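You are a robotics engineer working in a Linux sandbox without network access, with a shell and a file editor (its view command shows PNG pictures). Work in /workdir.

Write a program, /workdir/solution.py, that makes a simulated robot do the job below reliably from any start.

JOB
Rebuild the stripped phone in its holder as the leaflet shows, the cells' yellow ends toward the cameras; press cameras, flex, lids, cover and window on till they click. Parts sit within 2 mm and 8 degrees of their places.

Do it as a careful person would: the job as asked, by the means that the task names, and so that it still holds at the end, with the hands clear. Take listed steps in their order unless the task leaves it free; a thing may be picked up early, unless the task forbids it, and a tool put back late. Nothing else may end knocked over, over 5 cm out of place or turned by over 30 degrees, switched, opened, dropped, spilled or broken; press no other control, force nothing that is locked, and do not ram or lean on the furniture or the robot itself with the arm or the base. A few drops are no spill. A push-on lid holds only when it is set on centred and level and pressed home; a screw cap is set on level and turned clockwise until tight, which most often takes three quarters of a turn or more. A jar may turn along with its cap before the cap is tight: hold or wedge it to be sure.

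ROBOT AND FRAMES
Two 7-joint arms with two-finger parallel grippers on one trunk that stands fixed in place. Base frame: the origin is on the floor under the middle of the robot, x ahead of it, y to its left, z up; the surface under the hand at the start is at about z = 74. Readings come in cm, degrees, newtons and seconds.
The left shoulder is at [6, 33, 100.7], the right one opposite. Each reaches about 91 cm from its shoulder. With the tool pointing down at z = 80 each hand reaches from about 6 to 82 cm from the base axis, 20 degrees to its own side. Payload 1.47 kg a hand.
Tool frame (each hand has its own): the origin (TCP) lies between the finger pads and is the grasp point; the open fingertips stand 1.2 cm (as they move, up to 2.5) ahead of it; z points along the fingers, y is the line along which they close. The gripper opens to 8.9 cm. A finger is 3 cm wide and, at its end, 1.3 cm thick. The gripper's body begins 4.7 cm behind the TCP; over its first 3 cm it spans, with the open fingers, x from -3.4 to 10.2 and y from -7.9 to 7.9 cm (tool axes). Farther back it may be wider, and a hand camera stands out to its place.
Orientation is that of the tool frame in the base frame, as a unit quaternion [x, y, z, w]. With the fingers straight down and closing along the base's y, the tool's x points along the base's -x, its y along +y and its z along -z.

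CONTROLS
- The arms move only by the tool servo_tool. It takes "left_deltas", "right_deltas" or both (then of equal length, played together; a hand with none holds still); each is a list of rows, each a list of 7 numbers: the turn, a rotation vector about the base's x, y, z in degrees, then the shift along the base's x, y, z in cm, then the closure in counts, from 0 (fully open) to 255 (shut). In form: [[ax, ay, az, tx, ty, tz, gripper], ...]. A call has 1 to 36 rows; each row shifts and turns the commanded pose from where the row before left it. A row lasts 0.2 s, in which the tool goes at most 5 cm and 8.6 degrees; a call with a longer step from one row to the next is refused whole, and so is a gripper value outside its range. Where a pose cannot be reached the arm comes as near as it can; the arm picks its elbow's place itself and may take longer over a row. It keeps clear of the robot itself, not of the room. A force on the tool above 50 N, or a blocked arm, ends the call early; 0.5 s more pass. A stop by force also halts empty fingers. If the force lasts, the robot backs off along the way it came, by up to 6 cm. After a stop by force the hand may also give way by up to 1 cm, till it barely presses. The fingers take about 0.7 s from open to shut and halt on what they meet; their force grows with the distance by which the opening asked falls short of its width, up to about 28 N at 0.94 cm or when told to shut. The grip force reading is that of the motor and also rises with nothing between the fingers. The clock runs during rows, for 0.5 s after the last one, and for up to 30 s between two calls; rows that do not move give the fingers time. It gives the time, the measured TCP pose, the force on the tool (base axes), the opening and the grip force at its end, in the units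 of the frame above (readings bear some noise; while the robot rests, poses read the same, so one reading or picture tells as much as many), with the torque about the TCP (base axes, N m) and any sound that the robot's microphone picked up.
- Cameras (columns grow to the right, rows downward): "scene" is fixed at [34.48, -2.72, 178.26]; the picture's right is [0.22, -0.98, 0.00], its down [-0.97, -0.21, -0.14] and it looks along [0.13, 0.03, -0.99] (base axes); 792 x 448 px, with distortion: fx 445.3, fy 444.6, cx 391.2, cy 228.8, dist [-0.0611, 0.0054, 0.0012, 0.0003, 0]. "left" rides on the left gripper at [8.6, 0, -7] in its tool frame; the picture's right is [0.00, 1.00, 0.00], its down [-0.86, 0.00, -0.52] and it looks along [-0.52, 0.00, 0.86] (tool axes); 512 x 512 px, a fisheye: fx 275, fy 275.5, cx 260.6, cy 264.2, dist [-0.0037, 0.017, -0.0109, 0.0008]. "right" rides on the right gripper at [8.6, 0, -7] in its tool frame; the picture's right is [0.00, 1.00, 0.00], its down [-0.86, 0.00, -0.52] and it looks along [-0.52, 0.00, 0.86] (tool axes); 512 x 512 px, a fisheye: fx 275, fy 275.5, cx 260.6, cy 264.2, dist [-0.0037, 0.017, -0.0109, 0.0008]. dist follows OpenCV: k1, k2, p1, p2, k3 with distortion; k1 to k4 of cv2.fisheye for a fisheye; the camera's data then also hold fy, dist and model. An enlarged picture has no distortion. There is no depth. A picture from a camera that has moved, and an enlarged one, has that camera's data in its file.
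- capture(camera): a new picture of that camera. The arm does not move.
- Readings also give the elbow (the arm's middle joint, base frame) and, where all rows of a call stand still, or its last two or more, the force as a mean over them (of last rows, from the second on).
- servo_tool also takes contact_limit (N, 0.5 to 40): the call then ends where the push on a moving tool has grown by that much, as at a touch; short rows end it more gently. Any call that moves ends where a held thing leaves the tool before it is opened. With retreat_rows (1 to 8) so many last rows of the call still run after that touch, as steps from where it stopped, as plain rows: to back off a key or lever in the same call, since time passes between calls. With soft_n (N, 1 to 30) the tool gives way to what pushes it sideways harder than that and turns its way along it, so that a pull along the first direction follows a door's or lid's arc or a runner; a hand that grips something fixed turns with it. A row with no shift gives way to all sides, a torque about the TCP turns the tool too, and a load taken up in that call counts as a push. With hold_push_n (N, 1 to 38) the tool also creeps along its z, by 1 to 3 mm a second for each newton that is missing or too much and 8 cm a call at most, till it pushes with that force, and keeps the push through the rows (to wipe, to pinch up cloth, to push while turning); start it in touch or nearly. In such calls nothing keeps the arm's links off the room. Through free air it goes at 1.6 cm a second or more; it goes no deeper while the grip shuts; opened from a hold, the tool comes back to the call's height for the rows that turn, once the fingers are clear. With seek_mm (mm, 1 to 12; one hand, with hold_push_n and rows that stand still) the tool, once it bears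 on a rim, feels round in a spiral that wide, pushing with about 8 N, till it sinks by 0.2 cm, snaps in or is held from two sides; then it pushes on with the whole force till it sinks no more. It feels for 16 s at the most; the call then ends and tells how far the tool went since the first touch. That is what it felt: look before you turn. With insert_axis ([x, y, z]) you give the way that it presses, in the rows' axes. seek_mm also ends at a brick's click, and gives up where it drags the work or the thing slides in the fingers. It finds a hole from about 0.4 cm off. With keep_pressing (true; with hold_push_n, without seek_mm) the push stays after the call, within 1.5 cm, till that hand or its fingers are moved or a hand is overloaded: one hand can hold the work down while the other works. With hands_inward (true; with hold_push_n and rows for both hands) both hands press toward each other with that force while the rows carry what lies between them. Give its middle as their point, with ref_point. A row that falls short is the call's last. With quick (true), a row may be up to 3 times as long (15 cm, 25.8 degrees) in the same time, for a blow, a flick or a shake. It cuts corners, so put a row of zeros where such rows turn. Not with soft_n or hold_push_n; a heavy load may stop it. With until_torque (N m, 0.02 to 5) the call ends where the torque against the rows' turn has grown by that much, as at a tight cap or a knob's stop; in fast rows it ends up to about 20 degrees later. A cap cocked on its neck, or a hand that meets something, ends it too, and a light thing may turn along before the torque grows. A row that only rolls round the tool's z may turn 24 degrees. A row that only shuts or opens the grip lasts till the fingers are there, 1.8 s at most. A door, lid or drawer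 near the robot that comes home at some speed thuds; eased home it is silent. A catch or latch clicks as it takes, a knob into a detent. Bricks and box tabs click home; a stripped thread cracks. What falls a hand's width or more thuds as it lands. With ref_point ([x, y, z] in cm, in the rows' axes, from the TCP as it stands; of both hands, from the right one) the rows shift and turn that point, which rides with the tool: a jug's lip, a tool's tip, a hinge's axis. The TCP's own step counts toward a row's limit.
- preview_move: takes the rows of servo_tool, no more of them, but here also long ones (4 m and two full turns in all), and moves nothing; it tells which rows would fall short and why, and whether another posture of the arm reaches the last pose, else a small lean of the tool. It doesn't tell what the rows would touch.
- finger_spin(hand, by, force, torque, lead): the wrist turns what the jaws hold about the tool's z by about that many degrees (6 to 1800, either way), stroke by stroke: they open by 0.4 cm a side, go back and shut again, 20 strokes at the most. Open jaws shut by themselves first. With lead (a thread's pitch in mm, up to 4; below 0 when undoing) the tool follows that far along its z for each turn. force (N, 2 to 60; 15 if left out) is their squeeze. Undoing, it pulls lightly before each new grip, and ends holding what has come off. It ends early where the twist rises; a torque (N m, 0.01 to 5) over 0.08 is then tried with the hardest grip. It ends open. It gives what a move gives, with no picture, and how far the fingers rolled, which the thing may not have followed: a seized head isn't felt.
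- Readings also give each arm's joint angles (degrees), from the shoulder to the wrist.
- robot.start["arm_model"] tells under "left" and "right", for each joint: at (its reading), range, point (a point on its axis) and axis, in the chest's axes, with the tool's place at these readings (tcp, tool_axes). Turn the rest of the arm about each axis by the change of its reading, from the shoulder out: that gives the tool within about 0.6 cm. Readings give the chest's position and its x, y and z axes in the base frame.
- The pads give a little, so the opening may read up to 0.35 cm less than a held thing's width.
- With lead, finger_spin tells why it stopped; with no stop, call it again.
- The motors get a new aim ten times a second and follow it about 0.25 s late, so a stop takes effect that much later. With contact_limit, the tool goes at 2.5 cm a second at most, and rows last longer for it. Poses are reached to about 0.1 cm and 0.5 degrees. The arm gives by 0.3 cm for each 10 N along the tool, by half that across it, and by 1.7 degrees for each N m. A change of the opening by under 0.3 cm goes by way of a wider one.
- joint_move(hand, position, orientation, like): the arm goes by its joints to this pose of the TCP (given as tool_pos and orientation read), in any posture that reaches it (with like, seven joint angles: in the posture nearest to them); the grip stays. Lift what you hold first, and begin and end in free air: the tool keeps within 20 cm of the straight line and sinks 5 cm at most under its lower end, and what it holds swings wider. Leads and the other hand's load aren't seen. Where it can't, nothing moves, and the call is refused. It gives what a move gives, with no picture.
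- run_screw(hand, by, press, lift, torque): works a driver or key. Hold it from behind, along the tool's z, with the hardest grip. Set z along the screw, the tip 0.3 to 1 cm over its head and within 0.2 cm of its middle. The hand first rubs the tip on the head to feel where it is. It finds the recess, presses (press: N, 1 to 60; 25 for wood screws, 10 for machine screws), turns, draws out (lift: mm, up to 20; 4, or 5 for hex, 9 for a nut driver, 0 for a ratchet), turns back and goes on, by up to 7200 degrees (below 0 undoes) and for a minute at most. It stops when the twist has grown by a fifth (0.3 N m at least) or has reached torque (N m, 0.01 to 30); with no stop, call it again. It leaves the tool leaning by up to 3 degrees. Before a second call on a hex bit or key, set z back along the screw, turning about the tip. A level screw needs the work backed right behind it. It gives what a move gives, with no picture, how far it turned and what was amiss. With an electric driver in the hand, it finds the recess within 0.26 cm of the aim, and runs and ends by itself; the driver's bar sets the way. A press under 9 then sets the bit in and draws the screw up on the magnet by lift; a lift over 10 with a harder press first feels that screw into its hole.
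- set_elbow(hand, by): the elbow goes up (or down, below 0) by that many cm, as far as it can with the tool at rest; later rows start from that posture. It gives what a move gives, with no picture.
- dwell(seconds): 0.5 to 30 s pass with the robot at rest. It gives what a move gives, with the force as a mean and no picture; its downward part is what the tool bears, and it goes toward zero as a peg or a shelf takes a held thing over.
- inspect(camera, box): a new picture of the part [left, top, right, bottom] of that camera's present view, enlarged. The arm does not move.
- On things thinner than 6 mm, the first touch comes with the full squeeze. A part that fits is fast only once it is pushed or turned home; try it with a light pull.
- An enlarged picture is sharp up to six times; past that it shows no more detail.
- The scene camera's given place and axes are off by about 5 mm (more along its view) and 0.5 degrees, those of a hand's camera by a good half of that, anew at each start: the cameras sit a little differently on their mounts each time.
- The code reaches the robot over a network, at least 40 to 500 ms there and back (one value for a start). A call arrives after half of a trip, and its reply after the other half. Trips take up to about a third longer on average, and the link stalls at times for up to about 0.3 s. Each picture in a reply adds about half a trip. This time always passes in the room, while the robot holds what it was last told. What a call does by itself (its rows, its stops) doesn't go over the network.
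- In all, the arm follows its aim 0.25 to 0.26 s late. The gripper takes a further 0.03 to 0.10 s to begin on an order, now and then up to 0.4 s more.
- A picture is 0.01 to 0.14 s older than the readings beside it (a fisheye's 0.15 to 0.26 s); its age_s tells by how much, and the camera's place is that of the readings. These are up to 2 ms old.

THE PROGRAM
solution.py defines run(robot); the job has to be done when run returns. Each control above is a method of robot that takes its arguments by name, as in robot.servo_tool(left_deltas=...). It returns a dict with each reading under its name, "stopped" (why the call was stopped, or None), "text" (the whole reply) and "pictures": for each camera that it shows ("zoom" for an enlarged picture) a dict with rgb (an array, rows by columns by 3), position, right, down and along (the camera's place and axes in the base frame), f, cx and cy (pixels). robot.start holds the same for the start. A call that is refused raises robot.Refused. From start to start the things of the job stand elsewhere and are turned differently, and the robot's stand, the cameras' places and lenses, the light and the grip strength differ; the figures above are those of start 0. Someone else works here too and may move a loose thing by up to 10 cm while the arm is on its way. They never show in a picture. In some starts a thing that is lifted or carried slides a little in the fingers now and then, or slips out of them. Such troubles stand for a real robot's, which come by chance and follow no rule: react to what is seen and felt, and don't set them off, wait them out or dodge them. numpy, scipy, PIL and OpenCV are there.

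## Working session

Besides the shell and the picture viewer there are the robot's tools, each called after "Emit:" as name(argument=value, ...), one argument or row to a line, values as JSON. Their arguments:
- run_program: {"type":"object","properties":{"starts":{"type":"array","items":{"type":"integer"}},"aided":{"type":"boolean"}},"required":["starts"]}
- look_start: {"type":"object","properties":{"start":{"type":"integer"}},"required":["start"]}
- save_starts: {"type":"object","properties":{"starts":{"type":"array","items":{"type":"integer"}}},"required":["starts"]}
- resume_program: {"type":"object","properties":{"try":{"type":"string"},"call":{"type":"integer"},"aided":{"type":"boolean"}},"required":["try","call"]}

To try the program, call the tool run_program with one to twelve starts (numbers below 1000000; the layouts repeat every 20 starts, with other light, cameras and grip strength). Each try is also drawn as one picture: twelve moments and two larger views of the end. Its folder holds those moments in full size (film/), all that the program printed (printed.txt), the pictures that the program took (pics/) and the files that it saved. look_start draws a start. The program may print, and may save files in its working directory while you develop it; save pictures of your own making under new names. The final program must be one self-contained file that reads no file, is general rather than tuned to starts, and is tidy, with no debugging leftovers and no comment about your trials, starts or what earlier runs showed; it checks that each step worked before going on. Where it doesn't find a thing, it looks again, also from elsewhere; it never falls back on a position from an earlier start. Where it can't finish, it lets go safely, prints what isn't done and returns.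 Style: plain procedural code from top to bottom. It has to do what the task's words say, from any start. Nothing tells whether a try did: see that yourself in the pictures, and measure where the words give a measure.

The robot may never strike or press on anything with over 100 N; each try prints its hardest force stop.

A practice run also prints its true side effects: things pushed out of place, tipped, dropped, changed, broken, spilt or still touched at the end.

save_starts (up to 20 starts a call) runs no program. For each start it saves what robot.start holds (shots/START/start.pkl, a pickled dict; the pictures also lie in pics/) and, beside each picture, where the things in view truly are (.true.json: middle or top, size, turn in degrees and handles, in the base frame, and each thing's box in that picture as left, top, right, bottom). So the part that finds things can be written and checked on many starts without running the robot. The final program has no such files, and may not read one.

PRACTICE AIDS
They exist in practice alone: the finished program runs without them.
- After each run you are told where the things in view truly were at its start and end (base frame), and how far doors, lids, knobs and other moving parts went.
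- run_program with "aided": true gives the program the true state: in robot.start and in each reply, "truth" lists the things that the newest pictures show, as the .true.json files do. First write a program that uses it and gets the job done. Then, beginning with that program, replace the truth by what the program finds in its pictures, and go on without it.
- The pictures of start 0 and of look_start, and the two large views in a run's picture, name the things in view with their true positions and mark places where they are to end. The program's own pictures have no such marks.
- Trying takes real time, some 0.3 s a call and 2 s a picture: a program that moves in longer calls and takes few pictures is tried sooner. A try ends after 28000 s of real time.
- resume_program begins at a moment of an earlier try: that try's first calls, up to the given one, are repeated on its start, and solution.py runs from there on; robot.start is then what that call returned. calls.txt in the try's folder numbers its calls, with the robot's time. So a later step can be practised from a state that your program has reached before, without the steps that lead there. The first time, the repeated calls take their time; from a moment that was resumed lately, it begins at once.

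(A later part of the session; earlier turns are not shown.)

```bash
cd /workdir && ls && wc -l src/*.py
```

```text
__pycache__
an4.py
an5.py
ba.py
build.sh
calls.py
dev.py
ed.py
ex1.py
ex2.py
ex3.py
ex4.py
ex5.py
ex6.py
ex7.py
ex8.py
exp1.py
exp2.py
exp3.py
exp4.py
exp5.py
gba.py
layouts.py
lib0.py
mont.py
pics
pics.py
pics2.py
replay.py
rough.py
rp.py
runs
sh.sh
shots
show.py
solution.py
src
start0
summ.py
t1.py
t10.py
t11.py
t12.py
t13.py
t14.py
t15.py
t16.py
t17.py
t18.py
t19.py
t2.py
t20.py
t21.py
t22.py
t23.py
t24.py
t25.py
t26.py
t27.py
t28.py
t29.py
t3.py
t30.py
t31.py
t32.py
t33.py
t34.py
t35.py
t36.py
t37.py
t38.py
t39.py
t4.py
t40.py
t5.py
t6.py
t7.py
t8.py
t9.py
tape.py
tmp
traces.py
   16 src/a_head.py
  142 src/b_shapes.py
  236 src/c_geometry.py
   99 src/d_fit.py
  175 src/e_search.py
  215 src/f_arm.py
  368 src/g_look.py
  278 src/h_handle.py
  137 src/i_place.py
  145 src/j_run.py
 1811 total
```

```bash
cd /workdir && cat src/a_head.py src/b_shapes.py src/c_geometry.py
```

```text
"""Rebuild the stripped phone in its holder.

The hand cameras find the holder and the parts by matching shape models to the pictures. Each part
is gripped by its upper edge, lined up with its seat in pictures that show both, set down, pressed
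where the job asks for it, and looked at again before the next one is fetched.

Lengths are in cm and angles in degrees. A pose is a 4 x 4 matrix. The phone's own frame has its
origin in the middle of its floor, x toward the cameras and z up.
"""
from functools import cache

import cv2
import numpy as np
from scipy import ndimage, sparse
from scipy.spatial.transform import Rotation

# ---------------------------------------------------------------------------------------------
# What the things look like
# ---------------------------------------------------------------------------------------------

# A shape is a list of blocks: (x, y, length, width, corner radius, foot, top, colour). A block
# whose foot is at its top is a print. The first block is the body.
SHAPES = {
    "cell": [
        (0, 0, 5.4, 2.4, 0, 0.02, 0.55, "black"),
        (2.295, 0, 0.8, 2.4, 0, 0.55, 0.55, "yellow")],
    "front camera": [
        (0, 0, 0.9, 0.9, 0, 0.03, 0.5, "gold"),
        (0, 0, 0.68, 0.68, 0.34, 0.5, 0.5, "ring"),
        (0, 0, 0.556, 0.556, 0.278, 0.5, 0.5, "glass"),
        (0, 0, 0.2, 0.2, 0.1, 0.5, 0.5, "lens")],
    "earpiece": [
        (0, 0, 0.8, 1.6, 0, 0.025, 0.5, "white"),
        (0, 0, 0.3, 1.1, 0, 0.5, 0.5, "black")],
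    "usb board": [
        (0, 0, 1.9, 1.9, 0, 0, 0.15, "blue"),
        (0.65, -0.15, 0.4, 0.9, 0, 0.15, 0.15, "gold"),
        (-0.5, 0, 0.88, 0.98, 0.12, 0.15, 0.5, "silver")],
    "main board": [
        (0, 0, 2.6, 3.2, 0, 0, 0.15, "green"),
        (-1.0, 0.95, 0.4, 0.9, 0, 0.15, 0.15, "gold"),
        (0.2, -0.3, 1.38, 1.88, 0, 0.15, 0.545, "silver"),
        (0.2, -0.3, 1.2, 1.7, 0, 0.545, 0.545, "green"),
        (0.2, -0.05, 0.9, 0.9, 0, 0.545, 0.545, "black"),
        (0.2, -0.83, 0.7, 0.4, 0, 0.545, 0.545, "black")],
    "zoom camera": [
        (0, 0, 1.2, 1.2, 0, 0.03, 0.7, "silver"),
        (0, 0, 0.91, 0.91, 0.455, 0.7, 0.7, "ring"),
        (0, 0, 0.744, 0.744, 0.372, 0.7, 0.7, "glass"),
        (0, 0, 0.27, 0.27, 0.135, 0.7, 0.7, "lens")],
    "wide camera": [
        (0, 0, 1.5, 1.5, 0, 0, 0.7, "black"),
        (0, 0, 1.136, 1.136, 0.568, 0.7, 0.7, "ring"),
        (0, 0, 0.93, 0.93, 0.465, 0.7, 0.7, "glass"),
        (0, 0, 0.34, 0.34, 0.17, 0.7, 0.7, "lens")],
    "motor": [
        (0, 0, 1.1, 1.1, 0.55, 0.035, 0.5, "silver"),
        (0, 0, 0.6, 0.6, 0.3, 0.5, 0.5, "gold")],
    "loudspeaker": [
        (0, 0, 1.9, 1.4, 0, 0, 0.5, "black"),
        (0, 0, 1.41, 1.0, 0, 0.5, 0.5, "red")],
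    "flex": [
        (0, 0, 7.4, 1.0, 0, 0.5, 0.55, "orange")],
    "speaker lid": [
        (0, 0, 2.2, 1.7, 0.12, 0, 0.4, "silver"),
        *[(0.239 * k, 0, 0.097, 0.995, 0, 0.4, 0.4, "black") for k in range(-3, 4)]],
    "copper lid": [
        (0, 0, 1.7, 2.2, 0.12, 0.015, 0.45, "copper")],
    "cover": [
        (0, 0, 12.8, 5.9, 0.55, 0.03, 0.95, "teal"),
        (4.44, 1.81, 3.39, 1.68, 0, 0.95, 0.95, None)],
    "window": [
        (0, 0, 3.76, 2.08, 0.4, 0, 0.4, "black"),
        *[(x, 0, d, d, d / 2, 0.4, 0.4, colour) for x in (-0.85, 0.85)
          for d, colour in ((1.196, "ring"), (0.978, "glass"), (0.36, "lens"))]],
    "holder": [
        (0, 0, 16.0, 9.6, 0.1, -2.6, -1.55, "grey"),
        *[(x, 0, 1.05, 3.37, 0, -1.55, -0.2, "black") for x in (-6.97, 6.97)],
        (0, 0, 12.79, 5.89, 0.53, -0.15, 0, "grey"),
        *[(x, y, 0.526, 0.526, 0.263, -0.125, -0.12, "silver") for x in (-7, 7) for y in (-1, 1)]],
    "rest": [
        (0, 0, 5.0, 16.0, 0, 0, 0.3, "sky"),
        (0, -5.8, 3.6, 1.8, 0, 0.3, 1.1, "sky"),
        (0, 0, 3.0, 2.6, 0, 0.3, 1.1, "sky"),
        (0, 5.8, 2.6, 3.0, 0, 0.3, 1.1, "sky")],
}

# What more there is to see of a part that lies upside down.
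UNDERSIDES = {
    "speaker lid": [(0, 0, 1.94, 1.44, 0, 0.4, 0.4, "silver")],
    "copper lid": [(0, 0, 1.44, 1.94, 0, 0.435, 0.435, "copper")],
    "cover": [(0, 0, 12.5, 5.6, 0.4, 0.92, 0.92, "teal")],
}

# The turn after which a thing looks and fits the same, where that is not half a turn.
SYMMETRY = {"cell": 360, "usb board": 360, "main board": 360, "cover": 360, "holder": 360, "rest": 360,
            "front camera": 90, "zoom camera": 90, "wide camera": 90, "motor": 1, "motor upside down": 1}

# The shades of each colour, from shadow to glare, in a picture balanced on the table's colour.
TABLE_COLOUR = np.array([165.0, 150.0, 120.0])
COLOURS = {
    "black": ((35, 34, 32), (105, 105, 103)),
    "glass": ((30, 29, 27), (200, 198, 188)),
    "lens": ((45, 53, 92), (65, 75, 117), (130, 134, 152), (200, 200, 203)),
    "ring": ((80, 79, 75), (225, 226, 222)),
    "grey": ((90, 95, 100), (200, 200, 205)),
    "silver": ((155, 152, 142), (255, 255, 250)),
    "white": ((185, 182, 170), (255, 252, 238)),
    "yellow": ((195, 160, 40), (216, 181, 45), (240, 215, 115)),
    "gold": ((150, 112, 30), (215, 172, 55), (230, 220, 120), (235, 237, 195)),
    "copper": ((155, 100, 55), (218, 160, 98), (225, 212, 158)),
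    "orange": ((180, 100, 36), (220, 123, 43), (210, 155, 115)),
    "red": ((150, 45, 38), (200, 63, 54), (205, 110, 104)),
    "green": ((42, 90, 52), (55, 120, 68), (112, 143, 113)),
    "blue": ((40, 68, 125), (52, 86, 155), (100, 118, 160)),
    "teal": ((42, 108, 104), (62, 155, 150), (110, 170, 165)),
    "sky": ((65, 115, 165), (100, 155, 210)),
    "table": ((115, 104, 83), (205, 187, 150)),
}

# Pockets in the phone's floor: x, y, length, width. Their walls have a lead-in.
POCKETS = {
    "left cell": (-0.95, 1.375, 5.46, 2.46),
    "right cell": (-0.95, -1.375, 5.46, 2.46),
    "front camera": (5.55, -2.05, 0.96, 0.96),
    "earpiece": (5.6, -0.2, 0.86, 1.66),
    "usb board": (-5.05, 0.15, 1.96, 1.96),
    "main board": (3.45, -0.95, 2.66, 3.26),
    "zoom camera": (3.55, 1.82, 1.26, 1.26),
    "wide camera": (5.25, 1.82, 1.56, 1.56),
    "motor": (-5.2, 2.0, 1.16, 1.16),
    "loudspeaker": (-5.05, -1.85, 1.96, 1.46),
}
WALL_UPRIGHT, WALL_TOP, WALL_LEAD = 0.137, 0.212, 0.12
FLOOR_HEIGHT = 2.6      # of the phone's floor over the table

# The leaflet's steps in their order: the part, and where its foot is to be.
SEATS = {
    "left cell": ("cell", (-0.95, 1.375, 0.02)),
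    "right cell": ("cell", (-0.95, -1.375, 0.02)),
    **{name: (name, (*POCKETS[name][:2], 0.02)) for name in (
        "front camera", "earpiece", "usb board", "main board", "zoom camera", "wide camera", "motor", "loudspeaker")},
    "flex": ("flex", (-0.975, 0, 0.15)),
    "speaker lid": ("speaker lid", (-5.05, -1.85, 0.28)),
    "copper lid": ("copper lid", (3.65, -1.25, 0.18)),
    "cover": ("cover", (0, 0, 0)),
    "window": ("window", (4.44, 1.81, 0.87)),
}
CLICKING = ("front camera", "zoom camera", "wide camera", "flex", "speaker lid", "copper lid", "cover", "window")

# Beside the holder's shape, the fingers must clear the pockets' walls and the tabs that fix it.
FIXTURES = [(0, 0, 12.8, 5.9, 0, 0, WALL_TOP, None), (0, 0, 2.4, 14.4, 0, -2.6, -2.3, None),
            (0, 0, 0.9, 12.9, 0, -2.6, -1.9, None)]

UP = np.array([0.0, 0.0, 1.0])
NONE = np.zeros(3)


# ---------------------------------------------------------------------------------------------
# Geometry
# ---------------------------------------------------------------------------------------------

def turn(vector):
    """The rotation matrix of a rotation vector in degrees."""
    return Rotation.from_rotvec(np.asarray(vector, float), degrees=True).as_matrix()


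def turn_of(matrix):
    return Rotation.from_matrix(matrix[:3, :3]).as_rotvec(degrees=True)


def pose_at(place, yaw=0.0, axes=None):
    pose = np.eye(4)
    pose[:3, :3] = turn(UP * yaw) if axes is None else axes
    pose[:3, 3] = place
    return pose


def shifted(pose, by):
    return pose_at(pose[:3, 3] + by, axes=pose[:3, :3])


def inverse(pose):
    return np.linalg.inv(pose)


def apply(pose, points):
    return np.asarray(points, float) @ pose[:3, :3].T + pose[:3, 3]


def yaw_of(pose):
    return np.degrees(np.arctan2(pose[1, 0] - pose[0, 1], pose[0, 0] + pose[1, 1]))


def tilt_of(pose):
    return np.degrees(np.arccos(np.clip(pose[2, 2], -1, 1)))


def wrap(angle, period=360.0):
    return (angle + period / 2) % period - period / 2


def unit(vectors):
    return vectors / (np.linalg.norm(vectors, axis=-1, keepdims=True) + 1e-12)


def outline(length, width, radius, step):
    """Points round a rectangle with rounded corners, each with its outward normal."""
    for k in range(4):
        out = turn(UP * 90 * k)[:, 0]
        along = np.cross(UP, out)
        reach, run = (length / 2, width / 2 - radius) if k % 2 == 0 else (width / 2, length / 2 - radius)
        count = int(round(2 * run / step))
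        for i in range(count):
            yield out * reach + along * run * ((2 * i + 1) / count - 1), out
        count = int(round(radius * np.pi / 2 / step))
        for i in range(count):
            normal = turn(UP * 90 * (i + 0.5) / count) @ out
            yield out * (reach - radius) + along * run + normal * radius, normal


def depth_in(block, points):
    """How far each point lies inside the block's outline; below zero outside it."""
    x, y, length, width, radius = block[:5]
    over = np.abs(np.asarray(points)[..., :2] - (x, y)) - (length / 2 - radius, width / 2 - radius)
    return radius - np.linalg.norm(np.maximum(over, 0), axis=-1) - np.minimum(over.max(-1), 0)


def edges_of(blocks, step):
    """Samples of a shape's edges, as an array [sample, field, xyz]. The fields: the point, its
    tangent, its outward normal, a face that must look toward the camera for the edge to show, one
    that must look away, and the change of colour outward where that is known."""
    rows = []
    for index, (x, y, length, width, radius, foot, top, colour) in enumerate(blocks):
        middle = np.array([x, y, 0.0])
        for point, out in outline(length, width, radius, min(step, max(length, width) / 3)):
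            point, along = point + middle, np.cross(UP, out)
            under = [b for b in blocks[:index] if depth_in(b, point + 0.02 * out) > 0]
            change = NONE
            if foot == top and not under:
                continue
            if foot == top and colour and {colour, under[-1][7]} & {"black", "glass", "green", "blue"}:
                change = unit(np.subtract(COLOURS[under[-1][7]][0], COLOURS[colour][0]))
            rows.append([point + UP * top, along, out, UP, NONE, change])
            if top - foot > 0.2:
                rows.append([point + UP * foot, along, out, out, NONE, NONE])
        if top - foot > 0.2 and radius == 0:
            for sx, sy in ((1, 1), (1, -1), (-1, 1), (-1, -1)):
                a, b = np.array([sx, 0.0, 0.0]), np.array([0.0, sy, 0.0])
                corner = middle + a * length / 2 + b * width / 2
                for z in np.arange(foot + step / 2, top, step):
                    rows.append([corner + UP * z, UP, b, a, b, NONE])
                    rows.append([corner + UP * z, UP, a, b, a, NONE])
    return np.array(rows)


def wall_edges(pocket):
    """Where the dark walls of an empty pocket meet its bright floor, seen from any side."""
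    x, y, length, width = pocket
    darker = -unit(np.ones(3))
    rows = []
    for point, out in outline(length, width, 0, 0.2):
        along = np.cross(UP, out)
        if abs(point @ along) > abs(along @ (length, width, 0)) / 2 - 0.15:
            continue
        point = point + (x, y, 0)
        lead = UP * WALL_LEAD - out * (WALL_TOP - WALL_UPRIGHT)
        rows.append([point, along, out, -out, NONE, darker])
        rows.append([point + UP * WALL_UPRIGHT, along, out, lead, -out, darker])
        rows.append([point + UP * WALL_TOP + out * WALL_LEAD, along, out, UP, lead, darker])
    return np.array(rows)


def moved_edges(edges, pose):
    edges = edges.copy()
    edges[:, :5] = edges[:, :5] @ pose[:3, :3].T
    edges[:, 0] += pose[:3, 3]
    return edges


def solids_of(blocks, pose, grow=0.0):
    """The blocks that have a height, as boxes: each a pose and half sizes."""
    return [(pose @ pose_at((x, y, (foot + top) / 2)),
             np.array([length - 0.6 * radius, width - 0.6 * radius, top - foot]) / 2 + grow)
            for x, y, length, width, radius, foot, top, _ in blocks if top > foot]


def passage(solid, points, rays):
    """Where the ray from each point enters the box and where it leaves, in lengths of the ray."""
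    pose, half = solid
    start, rays = (points - pose[:3, 3]) @ pose[:3, :3], rays @ pose[:3, :3] + 1e-9
    low, high = (-half - start) / rays, (half - start) / rays
    return np.minimum(low, high).max(-1), np.maximum(low, high).min(-1)


def hidden(points, eye, solids):
    """Which of the points lie behind one of the boxes as seen from the eye."""
    behind = np.zeros(len(points), bool)
    for solid in solids:
        enter, leave = passage(solid, points, eye - points)
        behind |= np.maximum(enter, 0) < leave
    return behind


def top_under(points, solids, table):
    """The height of the highest box, or else of the table, at all the points together."""
    points = points * (1, 1, 0)
    middle = points.mean(0)
    spread_, top = np.linalg.norm(points - middle, axis=1).max(), table
    for pose, half in solids:
        if np.linalg.norm(pose[:2, 3] - middle[:2]) < spread_ + np.linalg.norm(half):
            enter, leave = passage((pose, half), points, UP)
            top = leave[enter < leave].max(initial=top)
    return top


def grid(xs, ys):
    return np.array([(x, y, 0.0) for x in xs for y in ys])


def spots_of(blocks, size):
    """Points well inside the patches of a shape's upper side, and the colour of each."""
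    points, colours = [], []
    for index, block in enumerate(blocks):
        x, y, length, width, _, _, top, colour = block
        share = np.linspace(-0.5, 0.5, 25)
        grid = np.array([(x + a * length, y + b * width, top) for a in share for b in share])
        over = [other for k, other in enumerate(blocks) if (other[6], k) > (top, index)]
        room = np.min([depth_in(block, grid)] + [-depth_in(other, grid) for other in over], axis=0)
        grid = grid[room >= min(0.75 * room.max(), size / 12)]
        if colour in (None, "ring") or room.max() < (0.045 if index else 0):
            continue
        chosen = [grid[0]]
        while len(chosen) < 20:
            gaps = np.linalg.norm(grid[:, None] - chosen, axis=2).min(1)
            if gaps.max() < size / 10:
                break
            chosen.append(grid[gaps.argmax()])
        points += chosen
        colours += [list(COLOURS).index(colour)] * len(chosen)
    return np.array(points), np.array(colours)


def model_of(blocks, body):
    """What the search needs of a shape, sampled as finely as suits the upright body."""
    size = min(np.sqrt(body[2] * body[3]), 5.0)
    points, colours = spots_of(blocks, size)
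    return dict(blocks=blocks, size=size, radius=np.hypot(*blocks[0][2:4]) / 2,
                height=max(b[6] for b in blocks), edges=edges_of(blocks, min(size / 10, 0.3)),
                spots=points, colours=colours)


def wheel_edges(thickness, diameter):
    """The edges of a disc that stands on its rim."""
    face = edges_of([(0, 0, diameter, diameter, diameter / 2, -thickness / 2, thickness / 2, None)], 0.11)
    rows = [[out * diameter / 2 + UP * z, UP, out, turn(UP * way) @ out, turn(-UP * way) @ out, NONE]
            for out in turn(np.arange(0, 360, 20)[:, None] * UP)[:, 0] for way in (10, -10) for z in (-0.15, -0.05, 0.05, 0.15)]
    edges = np.concatenate([face, moved_edges(face, pose_at(NONE, axes=turn((180, 0, 0)))), rows])
    return moved_edges(edges, pose_at(UP * diameter / 2, axes=turn((0, 90, 0))))


def period_of(name):
    return SYMMETRY.get(name, 180)


def turned_shape(blocks, axes):
    """The solid blocks of a shape as they stand once it is turned onto another face."""
    solid = [block for block in blocks if block[6] > block[5]]
    middles = np.array([(x, y, (foot + top) / 2) for x, y, _, _, _, foot, top, _ in solid]) @ axes.T
    sizes = np.abs(np.array([(length, width, top - foot) for _, _, length, width, _, foot, top, _ in solid]) @ axes.T)
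    middles -= (*middles[0, :2], (middles - sizes / 2)[:, 2].min())
    return [(x, y, length, width, block[4] * round(abs(axes[2, 2])), z - height / 2, z + height / 2, block[7])
            for block, (x, y, z), (length, width, height) in zip(solid, middles.round(3), sizes.round(3))]


def fallen_shapes(part):
    """The shapes of a part as it may lie after a fall, by their names."""
    shapes = {part + " upside down": turned_shape(SHAPES[part], turn((180, 0, 0))) + UNDERSIDES.get(part, [])}
    for yaw, face in ((0, "end"), (90, "side"))[period_of(part) <= 90:]:
        shapes[f"{part} on its {face}"] = turned_shape(SHAPES[part], turn((0, -90, 0)) @ turn(UP * yaw))
    return {name: blocks for name, blocks in shapes.items() if blocks[0][6] < 2.5}


FALLEN = {part: fallen_shapes(part) for part, _ in SEATS.values()}
SHAPES.update(shape for shapes in FALLEN.values() for shape in shapes.items())
PART_OF = {name: part for part, shapes in FALLEN.items() for name in (part, *shapes)}
MODELS = {name: model_of(blocks, SHAPES[PART_OF.get(name, name)][0]) for name, blocks in SHAPES.items()}
MODELS["motor on its side"]["edges"] = wheel_edges(*SHAPES["motor on its side"][0][2:4])
WALLS = {seat: wall_edges(pocket) for seat, pocket in POCKETS.items()}
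FLOOR_EDGES = edges_of(SHAPES["holder"][3:], 0.15)
HOLDER_EDGES = np.concatenate([edges_of(SHAPES["holder"][:3], 0.5), FLOOR_EDGES])
MODELS["holder"]["edges"] = np.concatenate([MODELS["holder"]["edges"], *WALLS.values()])
```

```bash
cd /workdir && cat src/d_fit.py src/e_search.py
```

```text
# ---------------------------------------------------------------------------------------------
# Measuring a pose in a picture
# ---------------------------------------------------------------------------------------------
# A view is a dict: rgb (balanced on the table's colour), the camera's pose, f, the centre, the
# hand's pose, and boxes round its fingers.

FINE = np.array([0.15, 0.1, 0.06, 0.04, 0.03])      # how far to look for an edge, round by round


def project(view, points):
    """The pixels of the points, and how many pixels a cm is there."""
    local = (np.asarray(points, float) - view["pose"][:3, 3]) @ view["pose"][:3, :3]
    scale = view["f"] / np.maximum(local[..., 2], 1e-3)
    return local[..., :2] * scale[..., None] + view["centre"], scale


def in_picture(view, pixels, margin=2):
    return ((pixels > margin) & (pixels < np.array(view["rgb"].shape[1::-1]) - 1 - margin)).all(-1)


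def sample(image, pixels):
    pixels = pixels.astype(np.float32)
    return cv2.remap(image, pixels[..., 0], pixels[..., 1], cv2.INTER_LINEAR, borderMode=cv2.BORDER_REPLICATE)


def visible_edges(view, edges, pose, blocks, solids):
    """Those of a thing's edge samples that the view shows when the thing is at the pose."""
    placed = moved_edges(edges, pose)
    eye = view["pose"][:3, 3]
    sight = unit(eye - placed[:, 0])
    shown = ((placed[:, 3] * sight).sum(1) > 0.03) & ((placed[:, 4] * sight).sum(1) <= 0)
    shown &= in_picture(view, project(view, placed[:, 0])[0], 4)
    shown[shown] = ~hidden(placed[shown, 0], eye, solids_of(blocks, pose, -0.02) + view["fingers"] + list(solids))
    return edges[shown]


def find_edges(view, placed, reach):
    """Look across each edge sample, up to reach cm, for the picture's edge. Gives the pixels
    found, the directions looked along and the strength of what was found."""
    pixels, scale = project(view, placed[:, 0])
    along = unit(project(view, placed[:, 0] + 0.01 * placed[:, 1])[0] - pixels)
    across = along[:, ::-1] * (1, -1)
    across *= np.sign(((project(view, placed[:, 0] + 0.01 * placed[:, 2])[0] - pixels) * across).sum(1))[:, None]
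    span = max(reach * np.median(scale), 2.0)
    step = max(0.5, span / 14)
    offsets = np.arange(-int(span / step) - 2, int(span / step) + 3) * step
    line = pixels[:, None] + offsets[:, None] * across[:, None]
    side = along[:, None] * np.clip(0.02 * np.median(scale), 0.6, 2.0)
    profile = sum(sample(view["rgb"], line + k * side) for k in (-1, 0, 1)) / 3
    slope = ndimage.gaussian_filter1d(profile, max(0.8, 0.8 / step), axis=1, order=1, mode="nearest") / step
    known = np.abs(placed[:, 5]).sum(1) > 0
    strength = np.where(known[:, None], (slope * placed[:, None, 5]).sum(2), np.linalg.norm(slope, axis=2))
    peak = (strength[:, 1:-1] >= strength[:, :-2]) & (strength[:, 1:-1] > strength[:, 2:])
    merit = peak * np.sqrt(np.maximum(strength[:, 1:-1], 0)) * np.exp(-0.7 * (offsets[1:-1] / span) ** 2)
    best, row = merit.argmax(1) + 1, np.arange(len(placed))
    a, b, c = strength[row, best - 1], strength[row, best], strength[row, best + 1]
    offset = offsets[best] + step * np.clip((a - c) / (2 * (a - 2 * b + c) - 1e-9), -0.5, 0.5)
    return pixels + offset[:, None] * across, across, np.where(merit.max(1) > 0, b * max(step, 1.0), 0)


def pull_of(view, shown, pose, edge, reach, faint):
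    """What a view's edges ask of the pose, as normal equations, and how well each sample agrees."""
    found, across, strength = edge
    points = apply(pose, shown[:, 0])
    pixels, scale = project(view, points)
    miss = ((found - pixels) * across).sum(1) / scale
    back = -((pixels - view["centre"]) * across).sum(1) / view["f"]
    pull = np.c_[across, back] @ view["pose"][:3, :3].T
    slopes = np.c_[pull, np.radians(np.cross(points - pose[:3, 3], pull))]
    trust, spread = strength ** 2 / (strength ** 2 + faint ** 2), np.maximum(reach / 3, 0.4 / scale)
    weight = trust / (1 + (miss / spread) ** 2) * 20 / len(shown) / np.maximum(spread / 2, 0.01) ** 2
    agreement = trust * np.exp(-0.5 * (miss / np.maximum(0.025, 0.8 / scale)) ** 2)
    return slopes.T * weight @ slopes, slopes.T @ (weight * miss), agreement.mean()


def fit(views, edges, blocks, pose, doubt, reaches, solids=(), prior=None, faint=3.0):
    """Move the pose till the edges lie on those of the views. doubt is how far it may be from the
    prior: three lengths and three angles, in the base's axes. An edge as weak as faint counts
    half. Gives the pose and the share of the visible edges that the views bear out."""
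    prior, stiff, share = pose if prior is None else prior, 1 / np.square(doubt), 0.0
    for reach in reaches:
        shown = [(view, visible_edges(view, edges, pose, blocks, solids)) for view in views]
        shown = [(view, own, find_edges(view, moved_edges(own, pose), reach)) for view, own in shown if len(own) >= 8]
        if not shown:
            return pose, 0.0
        for _ in range(3):
            matrices, vectors, shares = zip(*(pull_of(view, own, pose, edge, reach, faint) for view, own, edge in shown))
            off = np.r_[prior[:3, 3] - pose[:3, 3], turn_of(prior @ inverse(pose))]
            change = np.linalg.solve(sum(matrices) + np.diag(stiff), sum(vectors) + stiff * off)
            pose, share = pose_at(pose[:3, 3] + change[:3], axes=turn(change[3:]) @ pose[:3, :3]), np.mean(shares)
    return pose, share


def fit_among(views, edges, blocks, pose, doubt, solids, shifts):
    """Fit where other edges run close by: from each of the shifts, and keep the best."""
    fits = [fit(views, edges, blocks, shifted(pose, shift), doubt, FINE[1:4], solids, pose, faint=10.0) for shift in shifts]
    return fit(views, edges, blocks, max(fits, key=lambda found: found[1])[0], doubt, FINE[2:], solids, pose)


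# ---------------------------------------------------------------------------------------------
# Finding a thing in a picture
# ---------------------------------------------------------------------------------------------

DIRECTIONS = 8          # of edges, over half a turn
GLOSSY = ("glass", "lens", "gold")


def colour_table():
    """How well each of 32 x 32 x 32 colours goes with each named colour."""
    def opponent(rgb):
        light = np.mean(rgb, axis=-1) + 40.0
        red, green, blue = np.moveaxis(np.asarray(rgb, float), -1, 0)
        return np.stack([np.log(light) / 0.16, (red - green) / light / 0.085, ((red + green) / 2 - blue) / light / 0.11], -1)

    cube = opponent(np.moveaxis(np.mgrid[4:256:8, 4:256:8, 4:256:8], 0, -1).reshape(-1, 3))
    table = []
    for name, shades in COLOURS.items():
        line = opponent(np.concatenate([np.linspace(a, b, 12) for a, b in zip(shades, shades[1:])]))
        usual = np.linspace(1.25, 0.5 if name in GLOSSY else 1.0, len(line)).clip(0, 1)
        table.append(np.max([w / (1 + np.square(cube - shade).sum(1) / 3) ** 2 for w, shade in zip(usual, line)], axis=0))
    return np.round(255 * np.array(table)).astype(np.uint8)


LIKENESS = colour_table()


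def colour_index(rgb):
    level = np.clip(rgb, 0, 255).astype(np.int32) >> 3
    return (level[..., 0] << 10) + (level[..., 1] << 5) + level[..., 2]


def on_plane(view, pixels, z):
    """Where the rays through the pixels meet the level z."""
    flat = (np.asarray(pixels, float) - view["centre"]) / view["f"]
    rays = np.concatenate([flat, np.ones_like(flat[..., :1])], -1) @ view["pose"][:3, :3].T
    eye = view["pose"][:3, 3]
    return eye + rays * (z - eye[2]) / np.minimum(rays[..., 2:], -0.2)


def plan_of(view, z, low, high):
    """A rectangle of the level z as seen from straight above: its edges and its colours."""
    middle = np.r_[(low + high) / 2, z]
    scale = project(view, middle)[1]
    pitch = 0.05 if scale > 10 else 0.1
    size = np.maximum(((high - low) / pitch).astype(int), 8)
    corners = np.array([(0, 0), (1, 0), (1, 1), (0, 1)]) * size
    pixels = project(view, np.c_[low + corners * pitch, np.full(4, z)])[0]
    warp = cv2.getPerspectiveTransform(pixels.astype(np.float32), corners[:, ::-1].astype(np.float32))
    shape = (int(size[1]), int(size[0]))
    soft = cv2.GaussianBlur(view["rgb"], (0, 0), max(0.35 * pitch * scale, 0.3))
    rgb = cv2.warpPerspective(soft, warp, shape, borderMode=cv2.BORDER_REPLICATE)
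    seen = cv2.warpPerspective(np.ones(soft.shape[:2], np.uint8), warp, shape, flags=cv2.INTER_NEAREST)
    dx, dy = (cv2.Sobel(rgb, cv2.CV_32F, a, 1 - a, scale=1 / 8) for a in (0, 1))
    xx, yy, xy = (np.einsum("ijk,ijk->ij", a, b) for a, b in ((dx, dx), (dy, dy), (dx, dy)))
    power = (xx + yy) * np.float32(max(1.0, 1 / (pitch * scale)) ** 2)
    heading = (cv2.phase(xx - yy, 2 * xy) * np.float32(256 / (2 * np.pi))).astype(np.uint8)
    return dict(view=view, corner=np.r_[low, z], middle=middle, pitch=pitch, seen=seen, heading=heading,
                strong=(255 * power / (power + 120)).astype(np.uint8) * seen, colour=colour_index(rgb), layers={})


def plan_round(view, middle, half):
    return plan_of(view, middle[2], middle[:2] - half, middle[:2] + half)


def busy_plans(view, z, low, high):
    """A plan for each patch within the bounds that shows more than bare table."""
    soft = cv2.GaussianBlur(view["rgb"], (0, 0), 1.0)
    rough = cv2.morphologyEx(soft, cv2.MORPH_GRADIENT, np.ones((3, 3), np.uint8)).max(2) > 16
    _, labels = cv2.connectedComponents(cv2.dilate(rough.astype(np.uint8), np.ones((7, 7), np.uint8)))
    for index, window in enumerate(ndimage.find_objects(labels)):
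        pixels = np.argwhere(labels[window] == index + 1)[::5, ::-1] + (window[1].start, window[0].start)
        places = on_plane(view, pixels, z)[:, :2]
        places = places[((places > low) & (places < high)).all(1)]
        if len(places) > 20:
            yield plan_of(view, z, places.min(0) - 0.4, places.max(0) + 0.4)


def layer_of(plan, factor, index):
    """One direction of edges, or one colour, on a coarser grid; each cell holds the best near it."""
    if (factor, index) not in plan["layers"]:
        if index < DIRECTIONS:
            suits = np.maximum(np.cos(2 * np.pi * (np.arange(256) / 256 - index / DIRECTIONS)), 0) ** 2
            layer = cv2.multiply(plan["strong"], cv2.LUT(plan["heading"], (255 * suits).astype(np.uint8)), scale=1 / 255)
        else:
            layer = LIKENESS[index - DIRECTIONS].take(plan["colour"]) * plan["seen"]
        wide = 1 + (factor * 3 // 4 if index < DIRECTIONS else factor // 2) * 2
        layer = cv2.dilate(cv2.blur(layer, (1 + factor // 8 * 2,) * 2), np.ones((wide, wide), np.uint8))
        plan["layers"][factor, index] = cv2.blur(layer, (factor + 1, factor + 1))[::factor, ::factor].copy()
    return plan["layers"][factor, index]


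def guesses(name, tilts, step):
    """Orientations to try for a thing."""
    period = period_of(name)
    yaws = np.linspace(0, period, int(np.ceil(period / step)), endpoint=False)
    leans = [(tilt * np.cos(a), tilt * np.sin(a), 0) for tilt in tilts
             for a in np.linspace(0, 2 * np.pi, 1 + int(2.2 * np.sqrt(tilt)), endpoint=False)]
    return (turn(leans)[:, None] @ turn(yaws[:, None] * UP)).reshape(-1, 3, 3)


def templates(model, axes, sight, pitch, margin, shape):
    """For each orientation, the cells of the maps where the thing's edges and colours would show
    when its top's middle is at a given cell. Gives the cells' offsets and a sparse weighting."""
    edges, top = model["edges"], UP * model["height"]

    def flatten(points):
        points = np.einsum("tij,mj->tmi", axes, points)
        return (points - sight * points[..., 2:] / sight[2])[..., :2]

    tangents = flatten(edges[:, 1])
    direction = np.round((np.arctan2(tangents[..., 1], tangents[..., 0]) / np.pi + 0.5) * DIRECTIONS) % DIRECTIONS
    facing = np.einsum("tij,i->tj", axes, sight)
    shown = (facing @ edges[:, 3].T > 0.2) & (facing @ edges[:, 4].T <= 0)
    _, colours, counts = np.unique(model["colours"], return_inverse=True, return_counts=True)
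    by_colour = 1 / counts[colours] / len(counts)
    cells = np.round(flatten(np.r_[edges[:, 0], model["spots"]] - top) / pitch).clip(-margin, margin)
    layer = np.c_[direction, np.tile(colours + DIRECTIONS, (len(axes), 1))]
    offsets = ((layer * shape[1] + cells[..., 0]) * shape[2] + cells[..., 1]).astype(int)
    weights = np.c_[shown / (shown.sum(1, keepdims=True) + 1e-9), np.tile(by_colour, (len(axes), 1))]
    weights *= facing[:, 2:] > 0.3
    rows = 2 * np.arange(len(axes))[:, None] + (np.arange(offsets.shape[1]) >= len(edges))
    used, columns = np.unique(offsets, return_inverse=True)
    return used, sparse.csr_matrix((weights.ravel().astype(np.float32), (rows.ravel(), columns.ravel())))


def rough_poses(plan, name, tilts=(0,), count=3, allowed=None):
    """The best few matches of a thing's model in the plan, each with its merit."""
    model = MODELS[name]
    factor = 2 ** int(np.clip(np.log2(model["size"] / 9 / plan["pitch"]), 1, 4))
    pitch = plan["pitch"] * factor
    margin = int(model["radius"] * 1.6 / pitch) + 2
    near = np.ones((int(2 * model["radius"] / pitch) | 1,) * 2, np.uint8)
    colours = [layer_of(plan, factor, DIRECTIONS + c) for c in np.unique(model["colours"])]
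    likely = np.all([cv2.dilate(layer, near) > 60 for layer in colours], axis=0)
    if not likely.any() or np.hypot(*likely.shape) * pitch < 1.5 * model["radius"]:
        return []
    maps = np.array([layer_of(plan, factor, k) for k in range(DIRECTIONS)] + colours)
    cells = np.argwhere(likely & (cv2.blur(maps[:DIRECTIONS].max(0), near.shape) > 25))
    if allowed is not None:
        cells = cells[allowed(plan["corner"][:2] + cells * pitch)]
    if not len(cells):
        return []
    maps = np.pad(maps, ((0, 0), (margin, margin), (margin, margin))) / np.float32(255)
    axes = guesses(name, tilts, min(12.0, np.degrees(1.4 * pitch / model["radius"])))
    sight = unit(plan["view"]["pose"][:3, 3] - plan["middle"])
    used, weighting = templates(model, axes, sight, pitch, margin, maps.shape)
    starts = (cells[:, 0] + margin) * maps.shape[2] + cells[:, 1] + margin
    merit, which = [], []
    for chunk in np.array_split(starts, 1 + len(starts) * len(used) // 300000):
        sums = weighting @ maps.ravel()[used[:, None] + chunk]
        both = sums[0::2] * sums[1::2]
        merit.append(both.max(0))
        which.append(both.argmax(0))
    merit, which = np.concatenate(merit), np.concatenate(which)
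    found = []
    while len(found) < count and merit.max() > 0.2:
        best = merit.argmax()
        top = plan["corner"] + np.r_[cells[best] * pitch, 0]
        found.append((merit[best], pose_at(top - axes[which[best]][:, 2] * model["height"], axes=axes[which[best]])))
        merit[np.linalg.norm(cells - cells[best], axis=1) * pitch < 0.3 * model["size"]] = 0
    return found


def colour_match(view, model, pose, solids=()):
    """How well the picture's colours go with the thing's, from 0 to 1."""
    points = apply(pose, model["spots"])
    pixels = project(view, points)[0]
    solids = solids_of(model["blocks"], pose, -0.02) + view["fingers"] + list(solids)
    shown = in_picture(view, pixels) & ~hidden(points, view["pose"][:3, 3], solids)
    like = LIKENESS[model["colours"], colour_index(sample(view["rgb"], pixels[None])[0])] / 255
    each = [like[shown & (model["colours"] == c)].mean() for c in np.unique(model["colours"][shown])]
    return np.prod(each) ** (1 / len(each)) if each else 0.0
```

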